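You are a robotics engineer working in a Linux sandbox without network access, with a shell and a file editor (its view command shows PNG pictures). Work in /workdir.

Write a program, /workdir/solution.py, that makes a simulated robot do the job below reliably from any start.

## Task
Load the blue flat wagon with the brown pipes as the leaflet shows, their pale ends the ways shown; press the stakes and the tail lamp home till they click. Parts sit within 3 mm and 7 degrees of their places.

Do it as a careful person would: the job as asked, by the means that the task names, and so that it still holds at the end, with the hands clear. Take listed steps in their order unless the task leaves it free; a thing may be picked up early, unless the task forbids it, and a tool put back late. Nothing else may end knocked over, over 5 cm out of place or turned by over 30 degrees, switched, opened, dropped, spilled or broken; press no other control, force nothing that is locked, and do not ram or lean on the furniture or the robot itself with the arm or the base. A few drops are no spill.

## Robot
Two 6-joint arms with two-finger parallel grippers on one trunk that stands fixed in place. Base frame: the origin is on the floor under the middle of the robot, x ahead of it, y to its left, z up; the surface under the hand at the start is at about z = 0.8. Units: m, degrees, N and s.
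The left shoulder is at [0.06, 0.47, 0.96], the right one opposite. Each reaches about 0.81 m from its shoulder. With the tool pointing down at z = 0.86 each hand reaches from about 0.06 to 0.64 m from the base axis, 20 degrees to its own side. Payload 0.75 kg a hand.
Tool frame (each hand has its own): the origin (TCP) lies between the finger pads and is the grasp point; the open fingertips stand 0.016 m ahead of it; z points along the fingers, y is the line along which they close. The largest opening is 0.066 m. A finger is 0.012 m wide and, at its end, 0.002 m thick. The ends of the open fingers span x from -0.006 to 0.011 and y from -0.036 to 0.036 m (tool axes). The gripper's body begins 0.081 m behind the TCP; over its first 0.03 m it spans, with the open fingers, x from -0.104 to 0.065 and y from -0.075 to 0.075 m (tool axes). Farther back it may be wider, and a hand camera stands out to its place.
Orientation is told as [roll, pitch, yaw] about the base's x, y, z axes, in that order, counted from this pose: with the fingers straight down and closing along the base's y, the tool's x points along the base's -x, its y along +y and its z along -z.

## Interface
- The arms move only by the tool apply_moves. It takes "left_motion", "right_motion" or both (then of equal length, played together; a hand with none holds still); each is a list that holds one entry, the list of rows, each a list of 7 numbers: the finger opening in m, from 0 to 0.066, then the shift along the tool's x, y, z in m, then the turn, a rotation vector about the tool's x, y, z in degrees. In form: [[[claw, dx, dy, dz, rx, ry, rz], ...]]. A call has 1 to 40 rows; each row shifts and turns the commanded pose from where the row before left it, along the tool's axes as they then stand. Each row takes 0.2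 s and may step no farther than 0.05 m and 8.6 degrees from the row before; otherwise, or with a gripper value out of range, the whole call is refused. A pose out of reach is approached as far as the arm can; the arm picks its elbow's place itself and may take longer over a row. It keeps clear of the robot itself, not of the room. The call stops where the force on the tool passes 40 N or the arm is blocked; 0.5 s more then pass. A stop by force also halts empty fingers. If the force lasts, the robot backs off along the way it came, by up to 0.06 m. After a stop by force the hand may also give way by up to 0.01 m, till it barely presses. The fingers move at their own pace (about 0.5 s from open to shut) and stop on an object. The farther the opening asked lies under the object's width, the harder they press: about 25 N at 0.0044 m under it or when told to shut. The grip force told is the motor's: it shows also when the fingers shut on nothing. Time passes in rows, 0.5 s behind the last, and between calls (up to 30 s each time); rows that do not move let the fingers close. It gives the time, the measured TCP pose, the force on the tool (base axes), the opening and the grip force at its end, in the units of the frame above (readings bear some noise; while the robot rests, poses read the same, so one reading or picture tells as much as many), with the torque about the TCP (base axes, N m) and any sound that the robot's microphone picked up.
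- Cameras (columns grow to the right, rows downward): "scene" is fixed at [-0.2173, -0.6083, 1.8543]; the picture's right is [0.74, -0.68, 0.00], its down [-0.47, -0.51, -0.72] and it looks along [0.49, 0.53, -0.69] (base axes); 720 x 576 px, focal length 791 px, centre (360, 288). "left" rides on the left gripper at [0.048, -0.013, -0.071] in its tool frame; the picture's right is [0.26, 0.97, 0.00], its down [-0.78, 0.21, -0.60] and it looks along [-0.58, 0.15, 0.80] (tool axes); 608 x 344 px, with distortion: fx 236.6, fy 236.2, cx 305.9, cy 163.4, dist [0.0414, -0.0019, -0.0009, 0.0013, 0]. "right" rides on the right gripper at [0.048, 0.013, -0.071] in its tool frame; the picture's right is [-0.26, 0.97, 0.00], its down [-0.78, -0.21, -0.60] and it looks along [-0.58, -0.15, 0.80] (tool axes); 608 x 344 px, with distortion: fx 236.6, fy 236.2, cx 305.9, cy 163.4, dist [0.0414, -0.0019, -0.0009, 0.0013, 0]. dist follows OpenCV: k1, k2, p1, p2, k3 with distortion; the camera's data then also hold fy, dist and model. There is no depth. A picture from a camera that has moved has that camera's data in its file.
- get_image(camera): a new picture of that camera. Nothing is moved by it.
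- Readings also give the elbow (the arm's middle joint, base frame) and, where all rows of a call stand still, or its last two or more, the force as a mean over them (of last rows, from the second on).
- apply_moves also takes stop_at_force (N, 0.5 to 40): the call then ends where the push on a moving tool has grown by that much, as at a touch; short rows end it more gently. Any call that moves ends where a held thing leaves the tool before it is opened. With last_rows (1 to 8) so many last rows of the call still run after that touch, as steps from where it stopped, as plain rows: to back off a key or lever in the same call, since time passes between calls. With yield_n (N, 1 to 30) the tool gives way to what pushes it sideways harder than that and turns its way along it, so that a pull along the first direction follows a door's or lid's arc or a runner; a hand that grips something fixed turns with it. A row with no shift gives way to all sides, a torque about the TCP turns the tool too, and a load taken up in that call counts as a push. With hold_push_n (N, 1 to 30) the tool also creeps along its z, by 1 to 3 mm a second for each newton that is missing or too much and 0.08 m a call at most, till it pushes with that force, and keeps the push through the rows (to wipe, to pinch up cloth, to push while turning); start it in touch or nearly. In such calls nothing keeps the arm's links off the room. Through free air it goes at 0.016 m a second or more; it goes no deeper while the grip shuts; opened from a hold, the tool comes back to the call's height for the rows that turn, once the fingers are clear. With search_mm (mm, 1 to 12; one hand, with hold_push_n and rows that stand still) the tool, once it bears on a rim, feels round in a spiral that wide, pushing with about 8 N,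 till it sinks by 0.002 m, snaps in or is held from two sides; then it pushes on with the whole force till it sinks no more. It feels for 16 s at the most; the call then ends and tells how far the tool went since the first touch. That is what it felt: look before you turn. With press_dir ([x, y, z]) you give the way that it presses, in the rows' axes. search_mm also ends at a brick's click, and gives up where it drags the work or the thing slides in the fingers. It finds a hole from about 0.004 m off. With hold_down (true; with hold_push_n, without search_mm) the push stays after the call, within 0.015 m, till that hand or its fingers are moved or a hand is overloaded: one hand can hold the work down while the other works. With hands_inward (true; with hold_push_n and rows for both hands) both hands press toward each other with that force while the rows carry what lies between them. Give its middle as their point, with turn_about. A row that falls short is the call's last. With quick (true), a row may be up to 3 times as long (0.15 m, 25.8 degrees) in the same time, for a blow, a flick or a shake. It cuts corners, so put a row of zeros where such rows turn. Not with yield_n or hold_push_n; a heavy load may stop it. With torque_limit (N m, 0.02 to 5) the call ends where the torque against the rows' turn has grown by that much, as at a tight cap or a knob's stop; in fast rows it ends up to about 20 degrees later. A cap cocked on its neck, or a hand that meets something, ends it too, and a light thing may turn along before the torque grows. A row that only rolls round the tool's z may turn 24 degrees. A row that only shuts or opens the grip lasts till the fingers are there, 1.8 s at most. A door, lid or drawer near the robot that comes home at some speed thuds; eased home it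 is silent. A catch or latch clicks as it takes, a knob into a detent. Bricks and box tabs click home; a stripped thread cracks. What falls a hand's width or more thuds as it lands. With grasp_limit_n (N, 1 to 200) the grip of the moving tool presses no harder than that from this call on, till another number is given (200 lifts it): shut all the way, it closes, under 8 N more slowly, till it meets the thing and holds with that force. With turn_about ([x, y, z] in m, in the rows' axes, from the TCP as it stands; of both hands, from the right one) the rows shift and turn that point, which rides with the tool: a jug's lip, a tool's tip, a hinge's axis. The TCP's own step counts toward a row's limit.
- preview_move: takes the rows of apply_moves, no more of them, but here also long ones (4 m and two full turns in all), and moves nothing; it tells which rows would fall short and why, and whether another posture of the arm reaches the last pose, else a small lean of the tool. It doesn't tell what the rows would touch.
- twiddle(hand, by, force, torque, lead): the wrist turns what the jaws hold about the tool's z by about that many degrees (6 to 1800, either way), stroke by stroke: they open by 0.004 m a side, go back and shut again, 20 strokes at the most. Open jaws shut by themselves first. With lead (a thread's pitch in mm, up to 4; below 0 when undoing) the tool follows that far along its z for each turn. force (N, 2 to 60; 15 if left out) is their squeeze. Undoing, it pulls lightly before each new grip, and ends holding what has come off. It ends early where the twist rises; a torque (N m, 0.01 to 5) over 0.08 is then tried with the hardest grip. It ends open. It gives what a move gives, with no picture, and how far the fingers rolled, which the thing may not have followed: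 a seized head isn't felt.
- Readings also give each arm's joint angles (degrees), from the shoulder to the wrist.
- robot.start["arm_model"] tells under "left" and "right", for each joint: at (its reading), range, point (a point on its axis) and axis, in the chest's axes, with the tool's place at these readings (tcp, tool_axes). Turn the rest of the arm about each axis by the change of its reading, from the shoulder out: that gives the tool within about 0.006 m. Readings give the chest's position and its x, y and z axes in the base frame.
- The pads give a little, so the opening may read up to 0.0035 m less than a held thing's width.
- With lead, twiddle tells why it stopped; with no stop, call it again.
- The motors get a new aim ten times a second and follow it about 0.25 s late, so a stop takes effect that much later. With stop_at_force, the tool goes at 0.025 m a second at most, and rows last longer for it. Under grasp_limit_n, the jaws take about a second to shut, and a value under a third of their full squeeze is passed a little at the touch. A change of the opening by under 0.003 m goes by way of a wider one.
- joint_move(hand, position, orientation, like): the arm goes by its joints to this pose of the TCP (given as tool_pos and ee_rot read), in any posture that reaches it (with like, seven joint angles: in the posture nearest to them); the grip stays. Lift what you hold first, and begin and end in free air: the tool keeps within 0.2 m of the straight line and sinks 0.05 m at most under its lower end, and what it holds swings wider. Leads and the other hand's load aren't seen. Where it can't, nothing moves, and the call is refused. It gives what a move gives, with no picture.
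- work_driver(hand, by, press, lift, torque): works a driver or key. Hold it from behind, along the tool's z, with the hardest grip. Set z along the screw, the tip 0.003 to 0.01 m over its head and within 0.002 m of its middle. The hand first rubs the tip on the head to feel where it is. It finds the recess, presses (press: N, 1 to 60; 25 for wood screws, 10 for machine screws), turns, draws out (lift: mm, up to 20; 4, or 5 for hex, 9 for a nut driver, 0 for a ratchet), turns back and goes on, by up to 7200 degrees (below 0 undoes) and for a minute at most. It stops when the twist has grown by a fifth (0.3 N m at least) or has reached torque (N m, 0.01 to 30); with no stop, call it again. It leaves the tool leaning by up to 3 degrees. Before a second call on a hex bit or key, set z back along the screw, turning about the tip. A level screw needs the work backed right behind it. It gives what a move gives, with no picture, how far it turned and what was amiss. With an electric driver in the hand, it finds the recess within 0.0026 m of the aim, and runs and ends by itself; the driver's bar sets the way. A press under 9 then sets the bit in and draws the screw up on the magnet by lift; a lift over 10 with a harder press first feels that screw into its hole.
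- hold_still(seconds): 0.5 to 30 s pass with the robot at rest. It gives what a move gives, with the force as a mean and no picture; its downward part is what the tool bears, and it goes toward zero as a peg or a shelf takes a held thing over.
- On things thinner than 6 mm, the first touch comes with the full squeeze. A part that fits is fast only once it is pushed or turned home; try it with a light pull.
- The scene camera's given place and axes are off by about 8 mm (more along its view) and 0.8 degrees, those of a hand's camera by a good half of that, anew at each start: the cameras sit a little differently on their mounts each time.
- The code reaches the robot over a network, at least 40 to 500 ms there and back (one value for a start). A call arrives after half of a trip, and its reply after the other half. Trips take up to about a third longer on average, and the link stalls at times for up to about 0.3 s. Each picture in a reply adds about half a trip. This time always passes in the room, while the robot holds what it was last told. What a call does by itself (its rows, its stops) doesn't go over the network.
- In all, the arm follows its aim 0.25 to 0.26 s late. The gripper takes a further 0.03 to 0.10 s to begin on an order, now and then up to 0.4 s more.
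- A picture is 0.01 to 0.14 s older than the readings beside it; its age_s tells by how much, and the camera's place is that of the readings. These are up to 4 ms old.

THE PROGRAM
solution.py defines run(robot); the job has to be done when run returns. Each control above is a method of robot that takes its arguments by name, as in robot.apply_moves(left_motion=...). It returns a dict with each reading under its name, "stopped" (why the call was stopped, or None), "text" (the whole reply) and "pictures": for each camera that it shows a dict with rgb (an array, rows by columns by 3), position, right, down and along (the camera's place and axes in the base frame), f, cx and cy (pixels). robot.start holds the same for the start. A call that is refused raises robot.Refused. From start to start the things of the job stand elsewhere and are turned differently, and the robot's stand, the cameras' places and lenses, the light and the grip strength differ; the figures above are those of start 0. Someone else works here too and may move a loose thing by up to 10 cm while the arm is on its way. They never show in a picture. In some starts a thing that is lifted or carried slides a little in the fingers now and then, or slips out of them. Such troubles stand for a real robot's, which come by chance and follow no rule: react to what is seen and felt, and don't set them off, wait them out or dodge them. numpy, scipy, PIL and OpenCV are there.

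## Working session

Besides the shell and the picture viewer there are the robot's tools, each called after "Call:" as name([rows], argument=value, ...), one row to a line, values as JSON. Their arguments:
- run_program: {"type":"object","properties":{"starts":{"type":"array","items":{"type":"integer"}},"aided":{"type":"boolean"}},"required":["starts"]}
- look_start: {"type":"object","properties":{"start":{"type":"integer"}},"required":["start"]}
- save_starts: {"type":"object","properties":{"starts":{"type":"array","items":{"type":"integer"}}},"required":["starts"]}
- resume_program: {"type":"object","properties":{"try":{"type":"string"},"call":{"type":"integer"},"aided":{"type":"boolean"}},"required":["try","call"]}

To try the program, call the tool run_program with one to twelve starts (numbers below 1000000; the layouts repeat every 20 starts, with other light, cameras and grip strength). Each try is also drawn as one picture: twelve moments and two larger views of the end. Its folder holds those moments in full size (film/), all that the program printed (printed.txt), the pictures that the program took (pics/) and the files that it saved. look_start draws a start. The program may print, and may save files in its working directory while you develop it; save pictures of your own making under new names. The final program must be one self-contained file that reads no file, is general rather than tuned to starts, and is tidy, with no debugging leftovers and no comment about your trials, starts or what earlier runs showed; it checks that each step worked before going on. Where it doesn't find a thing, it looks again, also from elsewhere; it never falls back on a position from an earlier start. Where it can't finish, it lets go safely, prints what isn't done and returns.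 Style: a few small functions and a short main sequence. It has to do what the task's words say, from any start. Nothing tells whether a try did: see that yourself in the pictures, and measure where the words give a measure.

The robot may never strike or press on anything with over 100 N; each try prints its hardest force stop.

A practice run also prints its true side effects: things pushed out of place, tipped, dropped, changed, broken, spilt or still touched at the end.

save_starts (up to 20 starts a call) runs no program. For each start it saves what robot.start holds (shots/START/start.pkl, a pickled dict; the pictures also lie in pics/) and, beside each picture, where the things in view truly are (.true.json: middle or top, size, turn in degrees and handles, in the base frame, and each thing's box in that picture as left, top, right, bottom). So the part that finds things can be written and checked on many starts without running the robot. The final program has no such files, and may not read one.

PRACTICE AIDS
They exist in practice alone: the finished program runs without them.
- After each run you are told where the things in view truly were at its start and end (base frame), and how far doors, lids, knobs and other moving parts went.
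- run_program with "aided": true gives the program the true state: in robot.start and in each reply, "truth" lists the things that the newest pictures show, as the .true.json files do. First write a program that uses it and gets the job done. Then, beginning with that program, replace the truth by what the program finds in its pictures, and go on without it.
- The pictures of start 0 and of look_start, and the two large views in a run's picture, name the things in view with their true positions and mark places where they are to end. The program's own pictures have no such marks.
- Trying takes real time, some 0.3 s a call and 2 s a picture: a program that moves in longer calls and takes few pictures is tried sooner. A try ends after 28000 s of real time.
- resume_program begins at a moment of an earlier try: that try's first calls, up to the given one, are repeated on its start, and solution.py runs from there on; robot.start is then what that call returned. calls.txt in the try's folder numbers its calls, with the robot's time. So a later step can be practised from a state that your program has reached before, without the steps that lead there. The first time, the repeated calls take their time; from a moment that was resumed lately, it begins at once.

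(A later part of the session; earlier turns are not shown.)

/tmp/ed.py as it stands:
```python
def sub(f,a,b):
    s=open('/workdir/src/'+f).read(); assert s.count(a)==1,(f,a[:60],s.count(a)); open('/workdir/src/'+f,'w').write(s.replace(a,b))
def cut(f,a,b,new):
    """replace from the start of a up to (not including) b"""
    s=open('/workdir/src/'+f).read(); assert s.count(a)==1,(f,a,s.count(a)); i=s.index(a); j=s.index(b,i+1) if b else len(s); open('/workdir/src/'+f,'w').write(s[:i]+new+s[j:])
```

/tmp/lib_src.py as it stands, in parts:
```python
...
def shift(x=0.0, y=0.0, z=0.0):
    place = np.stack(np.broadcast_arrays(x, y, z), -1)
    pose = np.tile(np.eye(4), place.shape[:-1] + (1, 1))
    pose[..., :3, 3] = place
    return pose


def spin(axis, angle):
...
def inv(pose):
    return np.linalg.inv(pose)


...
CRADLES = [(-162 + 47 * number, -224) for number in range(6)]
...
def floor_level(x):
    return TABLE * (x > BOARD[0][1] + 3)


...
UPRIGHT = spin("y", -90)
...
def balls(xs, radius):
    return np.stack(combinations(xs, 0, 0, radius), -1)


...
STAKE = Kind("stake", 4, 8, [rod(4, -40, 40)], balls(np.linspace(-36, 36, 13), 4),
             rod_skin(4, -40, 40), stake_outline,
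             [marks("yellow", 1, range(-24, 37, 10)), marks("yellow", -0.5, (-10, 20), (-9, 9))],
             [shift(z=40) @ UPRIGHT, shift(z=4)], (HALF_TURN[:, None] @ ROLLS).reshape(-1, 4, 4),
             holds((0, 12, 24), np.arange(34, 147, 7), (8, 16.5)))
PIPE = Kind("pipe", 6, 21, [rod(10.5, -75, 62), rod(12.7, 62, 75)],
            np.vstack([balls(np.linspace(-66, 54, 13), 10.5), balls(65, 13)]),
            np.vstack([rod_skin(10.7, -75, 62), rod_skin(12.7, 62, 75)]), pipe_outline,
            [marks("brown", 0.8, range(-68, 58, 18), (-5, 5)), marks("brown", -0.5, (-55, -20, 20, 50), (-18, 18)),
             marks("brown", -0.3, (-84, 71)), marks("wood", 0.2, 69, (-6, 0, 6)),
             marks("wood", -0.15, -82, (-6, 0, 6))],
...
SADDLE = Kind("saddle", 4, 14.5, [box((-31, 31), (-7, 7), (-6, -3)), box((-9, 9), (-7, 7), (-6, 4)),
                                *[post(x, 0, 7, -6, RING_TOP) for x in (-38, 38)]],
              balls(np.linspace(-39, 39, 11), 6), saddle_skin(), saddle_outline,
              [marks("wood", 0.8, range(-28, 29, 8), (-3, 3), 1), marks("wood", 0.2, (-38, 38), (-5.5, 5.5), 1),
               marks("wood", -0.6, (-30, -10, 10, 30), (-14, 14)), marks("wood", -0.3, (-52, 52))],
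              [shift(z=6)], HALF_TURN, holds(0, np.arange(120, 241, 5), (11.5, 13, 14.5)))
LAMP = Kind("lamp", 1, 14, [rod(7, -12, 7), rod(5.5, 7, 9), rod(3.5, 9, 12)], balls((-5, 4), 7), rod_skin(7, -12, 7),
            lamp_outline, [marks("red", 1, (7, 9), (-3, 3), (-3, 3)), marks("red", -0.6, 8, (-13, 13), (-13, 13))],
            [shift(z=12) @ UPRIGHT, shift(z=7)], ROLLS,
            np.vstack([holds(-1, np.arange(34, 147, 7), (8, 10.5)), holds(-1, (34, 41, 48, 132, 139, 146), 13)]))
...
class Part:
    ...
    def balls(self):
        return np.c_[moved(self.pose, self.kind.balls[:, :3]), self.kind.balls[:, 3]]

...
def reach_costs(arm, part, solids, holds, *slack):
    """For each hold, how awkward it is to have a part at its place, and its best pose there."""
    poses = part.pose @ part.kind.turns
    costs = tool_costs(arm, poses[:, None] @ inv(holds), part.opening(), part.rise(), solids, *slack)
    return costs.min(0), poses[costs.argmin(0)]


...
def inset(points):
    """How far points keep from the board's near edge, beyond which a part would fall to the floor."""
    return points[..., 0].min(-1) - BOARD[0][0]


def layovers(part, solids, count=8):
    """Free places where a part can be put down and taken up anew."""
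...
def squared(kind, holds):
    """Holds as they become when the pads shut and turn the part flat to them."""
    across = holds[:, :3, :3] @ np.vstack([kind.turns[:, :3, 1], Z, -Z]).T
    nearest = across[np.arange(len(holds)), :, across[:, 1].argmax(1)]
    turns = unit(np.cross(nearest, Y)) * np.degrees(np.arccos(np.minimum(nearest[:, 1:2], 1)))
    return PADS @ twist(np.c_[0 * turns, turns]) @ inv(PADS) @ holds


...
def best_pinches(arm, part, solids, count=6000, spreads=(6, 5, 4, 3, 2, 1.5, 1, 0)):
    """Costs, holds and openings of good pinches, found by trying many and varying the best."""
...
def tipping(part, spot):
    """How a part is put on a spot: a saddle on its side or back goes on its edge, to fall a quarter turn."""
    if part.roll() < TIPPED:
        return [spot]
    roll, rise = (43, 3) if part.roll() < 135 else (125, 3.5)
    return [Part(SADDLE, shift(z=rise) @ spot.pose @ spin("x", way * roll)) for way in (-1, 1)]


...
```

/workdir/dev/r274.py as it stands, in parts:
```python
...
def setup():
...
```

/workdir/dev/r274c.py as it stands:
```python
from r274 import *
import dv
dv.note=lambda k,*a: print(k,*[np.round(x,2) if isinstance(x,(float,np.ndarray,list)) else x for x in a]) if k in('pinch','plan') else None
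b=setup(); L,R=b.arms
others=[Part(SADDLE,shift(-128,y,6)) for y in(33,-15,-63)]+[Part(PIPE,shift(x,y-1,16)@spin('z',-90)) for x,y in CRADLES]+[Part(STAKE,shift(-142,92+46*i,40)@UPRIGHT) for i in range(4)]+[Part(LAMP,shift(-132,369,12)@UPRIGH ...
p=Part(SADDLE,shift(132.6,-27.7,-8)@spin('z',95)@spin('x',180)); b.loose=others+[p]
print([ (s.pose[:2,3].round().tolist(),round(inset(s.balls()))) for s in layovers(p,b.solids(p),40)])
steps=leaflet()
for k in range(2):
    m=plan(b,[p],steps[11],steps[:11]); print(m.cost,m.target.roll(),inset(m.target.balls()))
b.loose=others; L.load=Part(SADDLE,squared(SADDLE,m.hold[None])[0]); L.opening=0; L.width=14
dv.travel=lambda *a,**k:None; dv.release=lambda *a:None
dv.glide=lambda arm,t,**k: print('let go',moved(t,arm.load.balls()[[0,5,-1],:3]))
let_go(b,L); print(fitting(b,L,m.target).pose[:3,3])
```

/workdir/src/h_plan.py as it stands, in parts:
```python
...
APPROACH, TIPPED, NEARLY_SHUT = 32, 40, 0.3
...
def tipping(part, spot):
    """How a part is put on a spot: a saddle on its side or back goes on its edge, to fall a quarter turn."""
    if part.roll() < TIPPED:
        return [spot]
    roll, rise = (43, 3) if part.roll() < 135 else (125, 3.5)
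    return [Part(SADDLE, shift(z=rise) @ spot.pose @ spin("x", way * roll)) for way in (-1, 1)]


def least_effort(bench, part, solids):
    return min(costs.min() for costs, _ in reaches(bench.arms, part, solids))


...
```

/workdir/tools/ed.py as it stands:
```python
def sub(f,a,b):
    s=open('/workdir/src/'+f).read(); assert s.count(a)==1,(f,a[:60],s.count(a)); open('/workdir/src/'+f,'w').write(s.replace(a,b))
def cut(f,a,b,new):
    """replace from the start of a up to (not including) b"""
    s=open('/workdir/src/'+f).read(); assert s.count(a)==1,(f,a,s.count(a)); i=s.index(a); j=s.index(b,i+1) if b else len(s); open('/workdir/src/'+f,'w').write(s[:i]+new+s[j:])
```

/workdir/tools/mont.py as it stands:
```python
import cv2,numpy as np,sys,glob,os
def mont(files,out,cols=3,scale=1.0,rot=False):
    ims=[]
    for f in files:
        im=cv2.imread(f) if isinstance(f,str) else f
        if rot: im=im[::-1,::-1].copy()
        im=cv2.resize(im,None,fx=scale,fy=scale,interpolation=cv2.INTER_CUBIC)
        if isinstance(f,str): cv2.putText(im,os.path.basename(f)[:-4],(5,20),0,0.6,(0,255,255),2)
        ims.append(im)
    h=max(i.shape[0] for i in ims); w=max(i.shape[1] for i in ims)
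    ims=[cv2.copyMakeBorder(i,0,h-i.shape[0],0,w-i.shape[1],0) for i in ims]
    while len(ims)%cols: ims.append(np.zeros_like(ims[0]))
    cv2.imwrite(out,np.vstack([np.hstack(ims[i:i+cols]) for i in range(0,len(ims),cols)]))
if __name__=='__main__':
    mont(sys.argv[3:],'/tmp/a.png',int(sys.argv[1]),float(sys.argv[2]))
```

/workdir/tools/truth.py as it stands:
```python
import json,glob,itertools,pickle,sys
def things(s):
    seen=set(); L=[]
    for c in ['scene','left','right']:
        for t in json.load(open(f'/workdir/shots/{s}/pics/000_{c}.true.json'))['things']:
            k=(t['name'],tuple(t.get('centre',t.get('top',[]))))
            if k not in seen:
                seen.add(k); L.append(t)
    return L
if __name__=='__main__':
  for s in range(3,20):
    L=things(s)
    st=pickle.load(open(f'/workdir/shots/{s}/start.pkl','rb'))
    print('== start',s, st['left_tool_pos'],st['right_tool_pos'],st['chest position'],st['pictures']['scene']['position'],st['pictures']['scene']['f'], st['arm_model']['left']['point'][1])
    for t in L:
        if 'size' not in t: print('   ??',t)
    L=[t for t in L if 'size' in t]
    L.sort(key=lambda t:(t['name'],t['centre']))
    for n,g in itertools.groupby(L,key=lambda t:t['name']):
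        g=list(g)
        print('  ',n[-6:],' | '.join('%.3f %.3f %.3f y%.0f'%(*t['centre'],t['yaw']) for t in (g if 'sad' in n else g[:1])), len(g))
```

View /tmp/a.png

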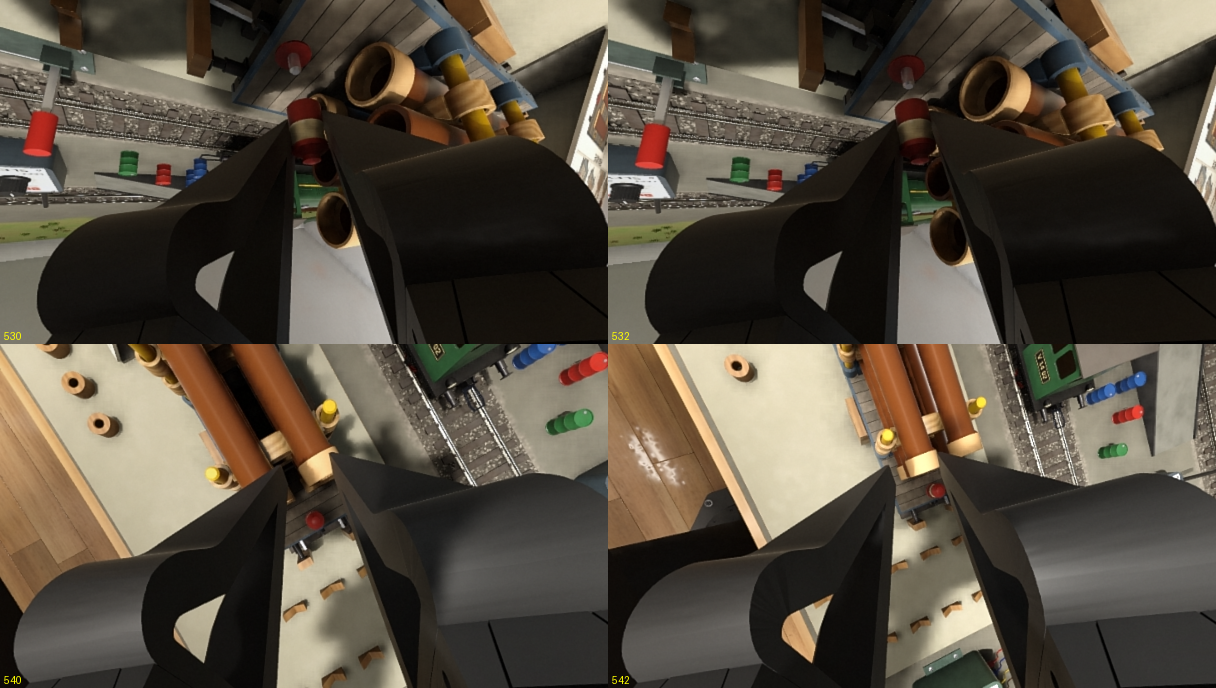

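```bash
cd /workdir && (./build.sh >/dev/null 2>&1; cp solution.py /tmp/devbuild.py; cat build.sh; sed -n 1,30p tools/dv.py); cp old/solution_048_final.py solution.py; nproc
```

```text
#!/bin/bash
# build.sh [experiment]: dev build; build.sh final: strips DBG lines
cd /workdir/src
if [ "$1" = final ]; then cat [a-w]_*.py | grep -v '# DBG$' > ../solution.py; else cat [a-w]_*.py x_dev.py $1 > ../solution.py; fi
python -m py_compile ../solution.py && wc -l ../solution.py
import sys,pickle,glob,os,time
sys.path.insert(0,'/workdir/tools')
from mont import mont
src=''.join(open(f).read() for f in sorted(glob.glob('/workdir/src/[a-w]_*.py')))
def note(*a): pass
exec(compile(src,'/tmp/lib_src.py','exec')); open('/tmp/lib_src.py','w').write(src)
np.set_printoptions(suppress=True,linewidth=200,precision=2)
Wm={0:(.492,.096),1:(.492,.096),4:(.492,.096),6:(.492,.096),7:(.492,.096),12:(.492,.096),18:(.492,.096),2:(.542,.146),15:(.542,.146),3:(.442,.096),5:(.442,.096),9:(.442,.096),10:(.442,.096),16:(.442,.096),8:(.542,.196),11:(.592,.096),13:(.542,.096),14:(.442,.146),19:(.442,.146),17:(.492,.146)}
def origin(s): return np.r_[Wm[s%20],.814]*1000
def notes(run):
    out=[]; f=open(f'/workdir/runs/{run}/notes.pkl','rb')
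    while True:
        try: out.append(pickle.load(f))
        except EOFError: return out
class Stub:
    def __init__(s,n): s.start=pickle.load(open(f'/workdir/shots/{n%20}/start.pkl','rb'))
def mkview(d):
    v=View(d,d['q'],d['width']); v.pose=d['pose']; v.n=d['n']; v.truth=d['truth']; return v
def load(run,final=True):
    """arms (with last calibration) and views {call number: view}"""
    s=int(run.split('start')[1]); A={h:Arm(Stub(s),h) for h in('left','right')}; V={}; N=notes(run)
    for r in N:
        if r[0]=='calibrated': A[r[1]].errors=r[2]
        if r[0]=='mount': A[r[1]].mount=r[2]
        if r[0]=='view':
            v=mkview(r[2]); v.arm=r[1]; V[v.n]=v; v.pose0=v.pose
    for v in V.values():
        A[v.arm].locate(v)
        if not final: v.pose=v.pose0
    return A,V,N
2
```

```bash
cd /workdir/dev && cat > r274d.py <<'E'
from r274 import *
import dv
b=setup(); L,R=b.arms
others=[Part(SADDLE,shift(-128,y,6)) for y in(33,-15,-63)]+[Part(PIPE,shift(x,y-1,16)@spin('z',-90)) for x,y in CRADLES]+[Part(STAKE,shift(-142,92+46*i,40)@UPRIGHT) for i in range(4)]+[Part(LAMP,shift(-132,369,12)@UPRIGHT)]
p=Part(SADDLE,shift(132.6,-27.7,-8)@spin('z',95)@spin('x',180)); b.loose=others+[p]
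solids=b.solids(p)
spots=layovers(p,solids,40)
print([(s.pose[:2,3].round().tolist(),round(inset(s.balls()))) for s in spots])
for arm in b.arms:
    t=time.time(); c,h,o=best_pinches(arm,p,solids); print(arm.name,c[:3],c[-1],time.time()-t)
    tools=p.pose@inv(h); print(tools[0])
    sq=squared(SADDLE,h); print(inv(sq[0]))
    for lee in(3.5,6,9,30):
        print(lee,[round(reach_costs(arm,t,solids,sq,lee)[0].min()) for s in spots for t in tipping(p,s)])
E
timeout 300 python r274d.py
```

```text
[([-170.0, 420.0], 18), ([-170.0, 500.0], 18), ([-156.0, 420.0], 12), ([-156.0, 500.0], 12), ([-156.0, 500.0], 12), ([-142.0, -120.0], 7), ([-100.0, -106.0], 54), ([-142.0, 62.0], 7), ([-100.0, -92.0], 49), ([-114.0, 500.0], 74), ([-142.0, -106.0], 12), ([-86.0, -106.0], 68), ([-86.0, 62.0], 68)]
left [33.13 33.71 34.24] 37.93815362235146 4.283004522323608
[[ -0.56  -0.7    0.45 129.84]
 [ -0.65   0.7    0.29   8.73]
 [ -0.52  -0.13  -0.85  11.68]
 [  0.     0.     0.     1.  ]]
[[ -0.88   0.     0.47  35.78]
 [ -0.    -1.     0.     2.06]
 [  0.47   0.     0.88 -19.81]
 [  0.     0.     0.     1.  ]]
3.5 [1000, 1000, 1000, 1000, 1000, 1000, 1000, 1000, 1000, 1000, 1000, 1000, 1000, 1000, 1000, 1000, 1000, 1000, 1000, 1000, 1000, 1000, 1000, 1000, 1000, 1000]
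6 [1000, 1000, 1000, 1000, 1000, 1000, 1000, 14, 1000, 1000, 1000, 1000, 1000, 1000, 1000, 1000, 1000, 1000, 1000, 1000, 1000, 1000, 1000, 1000, 1000, 1000]
9 [1000, 1000, 1000, 1000, 1000, 1000, 1000, 14, 1000, 1000, 1000, 1000, 1000, 1000, 1000, 1000, 1000, 1000, 1000, 1000, 1000, 1000, 1000, 1000, 1000, 1000]
30 [1000, 1000, 1000, 1000, 1000, 70, 1000, 14, 1000, 1000, 1000, 1000, 1000, 1281, 1000, 1000, 1000, 774, 1000, 308, 177, 1000, 1000, 1000, 1000, 104]
right [1000. 1000. 1000.] 1000.0000174896636 1.4323244094848633
[[  0.04  -1.    -0.07 136.27]
 [ -0.5   -0.08   0.86 -69.96]
 [ -0.86   0.    -0.5    4.8 ]
 [  0.     0.     0.     1.  ]]
[[ -0.5    0.     0.86 -42.42]
 [ -0.    -1.     0.     0.  ]
 [  0.86  -0.     0.5  -12.8 ]
 [  0.     0.     0.     1.  ]]
3.5 [1000, 1000, 1000, 1000, 1000, 1000, 1000, 1000, 1000, 1000, 1000, 1000, 1000, 1000, 1000, 1000, 1000, 1000, 1000, 1000, 1000, 1000, 1000, 1000, 1000, 1000]
6 [1000, 1000, 1000, 1000, 1000, 1000, 1000, 1000, 1000, 1000, 1000, 1000, 1000, 1000, 1000, 1000, 1000, 1000, 1000, 1000, 1000, 1000, 1000, 1000, 1000, 1000]
9 [1000, 1000, 1000, 1000, 1000, 1000, 1000, 1000, 1000, 1000, 1000, 1000, 1000, 1000, 1000, 1000, 1000, 1000, 1000, 1000, 1000, 1000, 1000, 1000, 1000, 1000]
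30 [1000, 1000, 1000, 1000, 1000, 1000, 1000, 1000, 1000, 1000, 1000, 1000, 1000, 1000, 1000, 1000, 1000, 1000, 1000, 1000, 1000, 1000, 1000, 1000, 1000, 1000]
```

```bash
cd /workdir && grep -n "rests" src/*.py | head -20; grep -n "def roll" -A4 src/e_parts.py; grep -n "^SADDLE" -A8 src/e_parts.py
```

```text
src/c_arm.py:65:    """Learns how far each joint rests from its aim, by its load and the way it last moved."""
src/e_parts.py:110:    rests: list          # how it stands or lies on a level place, the usual way first
src/e_parts.py:279:    """Poses in which a part rests on the board, the table or a cradle, wherever its colour shows."""
src/e_parts.py:284:    return poses[cradled == (rest is kind.rests[0])] if kind is PIPE else poses
src/e_parts.py:290:    groups = [(on_ground(maps, kind, rest), 0.15 * (rest[2, 0] > 0.5)) for rest in kind.rests]
src/h_plan.py:96:    poses = shift(x, y) @ spin("z", yaw) @ kind.rests[-1]
src/h_plan.py:98:        poses[yaw == 0] = (shift(x, y) @ kind.rests[0])[yaw == 0]
src/j_main.py:98:    if top.pose[2, 3] > kind.rests[0][2, 3] + 6:
160:    def roll(self):
161-        """How far a saddle is rolled over from upright."""
162-        return np.degrees(np.arctan2(abs(self.pose[2, 1]), self.pose[2, 2])) * (self.kind is SADDLE)
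163-
164-    def width(self):
7:SADDLE_TOP = np.array([(0, 6), (4.4, 6), (19, -3.2), (31, 5.5)])
8:SADDLE_SIDE, RING_TOP, RING_RADIUS, RING_HOLE = 6.9, 5.8, 7.5, 4.5
9-
10-
11-def rod(radius, start, end):
12-    return post(0, 0, radius, start, end).at(spin("y", 90))
13-
14-
15-def rod_outline(eye, radius, start, end, look, ends=(-1, 1), spacing=3.0):
16-    """The silhouette of a cylinder round the x axis."""
--
128:SADDLE = Kind("saddle", 4, 14.5, [box((-31, 31), (-7, 7), (-6, -3)), box((-9, 9), (-7, 7), (-6, 4)),
129-                                *[post(x, 0, 7, -6, RING_TOP) for x in (-38, 38)]],
130-              balls(np.linspace(-39, 39, 11), 6), saddle_skin(), saddle_outline,
131-              [marks("wood", 0.8, range(-28, 29, 8), (-3, 3), 1), marks("wood", 0.2, (-38, 38), (-5.5, 5.5), 1),
132-               marks("wood", -0.6, (-30, -10, 10, 30), (-14, 14)), marks("wood", -0.3, (-52, 52))],
133-              [shift(z=6)], HALF_TURN, holds(0, np.arange(120, 241, 5), (11.5, 13, 14.5)))
134-LAMP = Kind("lamp", 1, 14, [rod(7, -12, 7), rod(5.5, 7, 9), rod(3.5, 9, 12)], balls((-5, 4), 7), rod_skin(7, -12, 7),
135-            lamp_outline, [marks("red", 1, (7, 9), (-3, 3), (-3, 3)), marks("red", -0.6, 8, (-13, 13), (-13, 13))],
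136-            [shift(z=12) @ UPRIGHT, shift(z=7)], ROLLS,
```

```bash
cd /workdir && python - <<'E'
import sys; sys.path.insert(0,'/workdir/tools')
from ed import *
sub('h_plan.py','''    """How a part is put on a spot: a saddle on its side or back goes on its edge, to fall a quarter turn."""
    if part.roll() < TIPPED:
        return [spot]
    roll, rise = (43, 3) if part.roll() < 135 else (125, 3.5)
''','''    """How a part is put on a spot: a saddle on its side or back goes on its edge, to fall a quarter turn.

    One that has fallen off the board is first brought back as it lies.
    """
    if part.roll() < TIPPED:
        return [spot]
    roll, rise = (43, 3) if part.roll() < 135 else (125, 3.5)
    if floor_level(part.pose[0, 3]) < 0:
        roll, rise = part.roll(), 2
''')
E
cd dev && timeout 300 python r274c.py
```

```text
[([-170.0, 420.0], 18), ([-170.0, 500.0], 18), ([-156.0, 420.0], 12), ([-156.0, 500.0], 12), ([-156.0, 500.0], 12), ([-142.0, -120.0], 7), ([-100.0, -106.0], 54), ([-142.0, 62.0], 7), ([-100.0, -92.0], 49), ([-114.0, 500.0], 74), ([-142.0, -106.0], 12), ([-86.0, -106.0], 68), ([-86.0, 62.0], 68)]
pinch left 33.13 23.61 [ 47.99  44.94  -7.39 -31.49  19.32] 27.26 49.5 25.34
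pinch right 1000.0 0.0 [-27.64  94.68   0.   -59.71  19.22] 19.97 0.32 24.01
plan saddle left askew 39.32 False [ 36.45   2.06 -11.11] [132.6 -27.7  -8. ] [-100.  -92.    8.] [ 0.76 -0.64  0.13]
35.31506809859711 180.0 49.0
pinch left 45.31 10.09 [ 38.03 -57.9   15.67 -19.01  17.91] 22.99 26.01 -11.26
pinch right 1000.0 0.0 [-32.02  95.15  -0.   -50.97  16.28] 19.97 -0.15 24.0
plan saddle left askew 51.06 False [39.54 -3.92 -8.98] [132.6 -27.7  -8. ] [-100.  -92.    8.] [ 0.44  0.86 -0.27]
47.06319861781045 180.0 49.0
let go [[ -64.66 -126.03    7.  ]
 [ -97.25 -107.21   17.23]
 [-129.84  -88.39   27.47]]
[-100.  -92.    8.]
```

```bash
cd /workdir && ./build.sh y_off.py
```

```text
2156 ../solution.py
```

Call:
resume_program(try="048_start274", call=131)

```text
start 274: the program ran to its end; ended at 780 s after 135 calls; force stops 0; side effects: none; picture: runs/050_start274/film.png
truly, at the start (base frame, m): brown pipe middle [0.28, -0.08, 0.83], turned -90.0 degrees; brown pipe middle [0.327, -0.08, 0.83], turned -90.0 degrees; wooden saddle middle [0.314, 0.178, 0.82], turned -90.0 degrees; wooden saddle middle [0.314, 0.13, 0.82], turned -90.0 degrees; brown pipe middle [0.374, -0.08, 0.83], turned -90.0 degrees; brown pipe middle [0.421, -0.08, 0.83], turned -90.0 degrees; wooden saddle middle [0.314, 0.082, 0.82], turned -90.0 degrees; wooden saddle middle [0.515, 0.053, 0.82], turned 28.0 degrees; brown pipe middle [0.468, -0.08, 0.83], turned -90.0 degrees; brown pipe middle [0.515, -0.08, 0.83], turned -90.0 degrees; yellow stake middle [0.3, 0.375, 0.854], turned -90.0 degrees; yellow stake middle [0.3, 0.329, 0.854], turned -90.0 degrees; yellow stake middle [0.3, 0.283, 0.854], turned -90.0 degrees; yellow stake middle [0.3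, 0.237, 0.854], turned -90.0 degrees; red tail lamp middle [0.31, 0.514, 0.826], turned -108.0 degrees; blue flat wagon middle [0.442, 0.146, 0.855], turned -90.0 degrees
truly, at the end (base frame, m): brown pipe middle [0.28, -0.08, 0.83], turned -90.0 degrees; brown pipe middle [0.327, -0.08, 0.83], turned -90.0 degrees; wooden saddle middle [0.314, 0.178, 0.82], turned -90.0 degrees; wooden saddle middle [0.314, 0.13, 0.82], turned -90.0 degrees; brown pipe middle [0.374, -0.08, 0.83], turned -90.0 degrees; brown pipe middle [0.421, -0.08, 0.83], turned -90.0 degrees; wooden saddle middle [0.314, 0.082, 0.82], turned -90.0 degrees; wooden saddle middle [0.28, 0.646, 0.82], turned 150.0 degrees; brown pipe middle [0.468, -0.08, 0.83], turned -90.0 degrees; brown pipe middle [0.515, -0.08, 0.83], turned -90.0 degrees; yellow stake middle [0.3, 0.375, 0.854], turned -90.0 degrees; yellow stake middle [0.3, 0.329, 0.854], turned -90.0 degrees; yellow stake middle [0.3, 0.283, 0.854], turned -90.0 degrees; yellow stake middle [0.3, 0.237, 0.854], turned -90.0 degrees; red tail lamp middle [0.31, 0.514, 0.826], turned -108.0 degrees; leaflet middle [0.443, 0.496, 0.947], turned -90.0 degrees
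truly, parts that move: signal arm turns from 0 (shut) to 45 (open) degrees: -0 at the start, -0 to -0 on the way, -0 at the end; signal lever turns from 0 (shut) to 45 (open) degrees: -0 at the start, -0 to -0 on the way, -0 at the end; green locomotive second wheelset turns from 0 (shut) to 360 (open) degrees: -0 at the start, -0 to -0 on the way, -0 at the end; blue flat wagon second wheelset turns from 0 (shut) to 360 (open) degrees: -2.5 at the start, -2.5 to -2.5 on the way, -2.5 at the end
Setback: the fingers did not get the saddle.
780 135 [(array([-128.,   33.,    6.]), 0), (array([-128.,  -15.,    6.]), 0), (array([-128.,  -63.,    6.]), 0), (array([-162.,  503.,    6.]), 0)]
```

```bash
cd /workdir && mv src/y_off.py old/exp/ && ./build.sh final && python dev/lint.py; grep -n "DBG\|note(" solution.py | head; awk 'length>120' solution.py | head -3; cp solution.py old/solution_051_final.py; cp -r src old/src_051
```

```text
2063 ../solution.py
dups ['GRID'] unused []
undefined glide {'touching', 'step'}
undefined lower {'touching', 'step'}
clean
```

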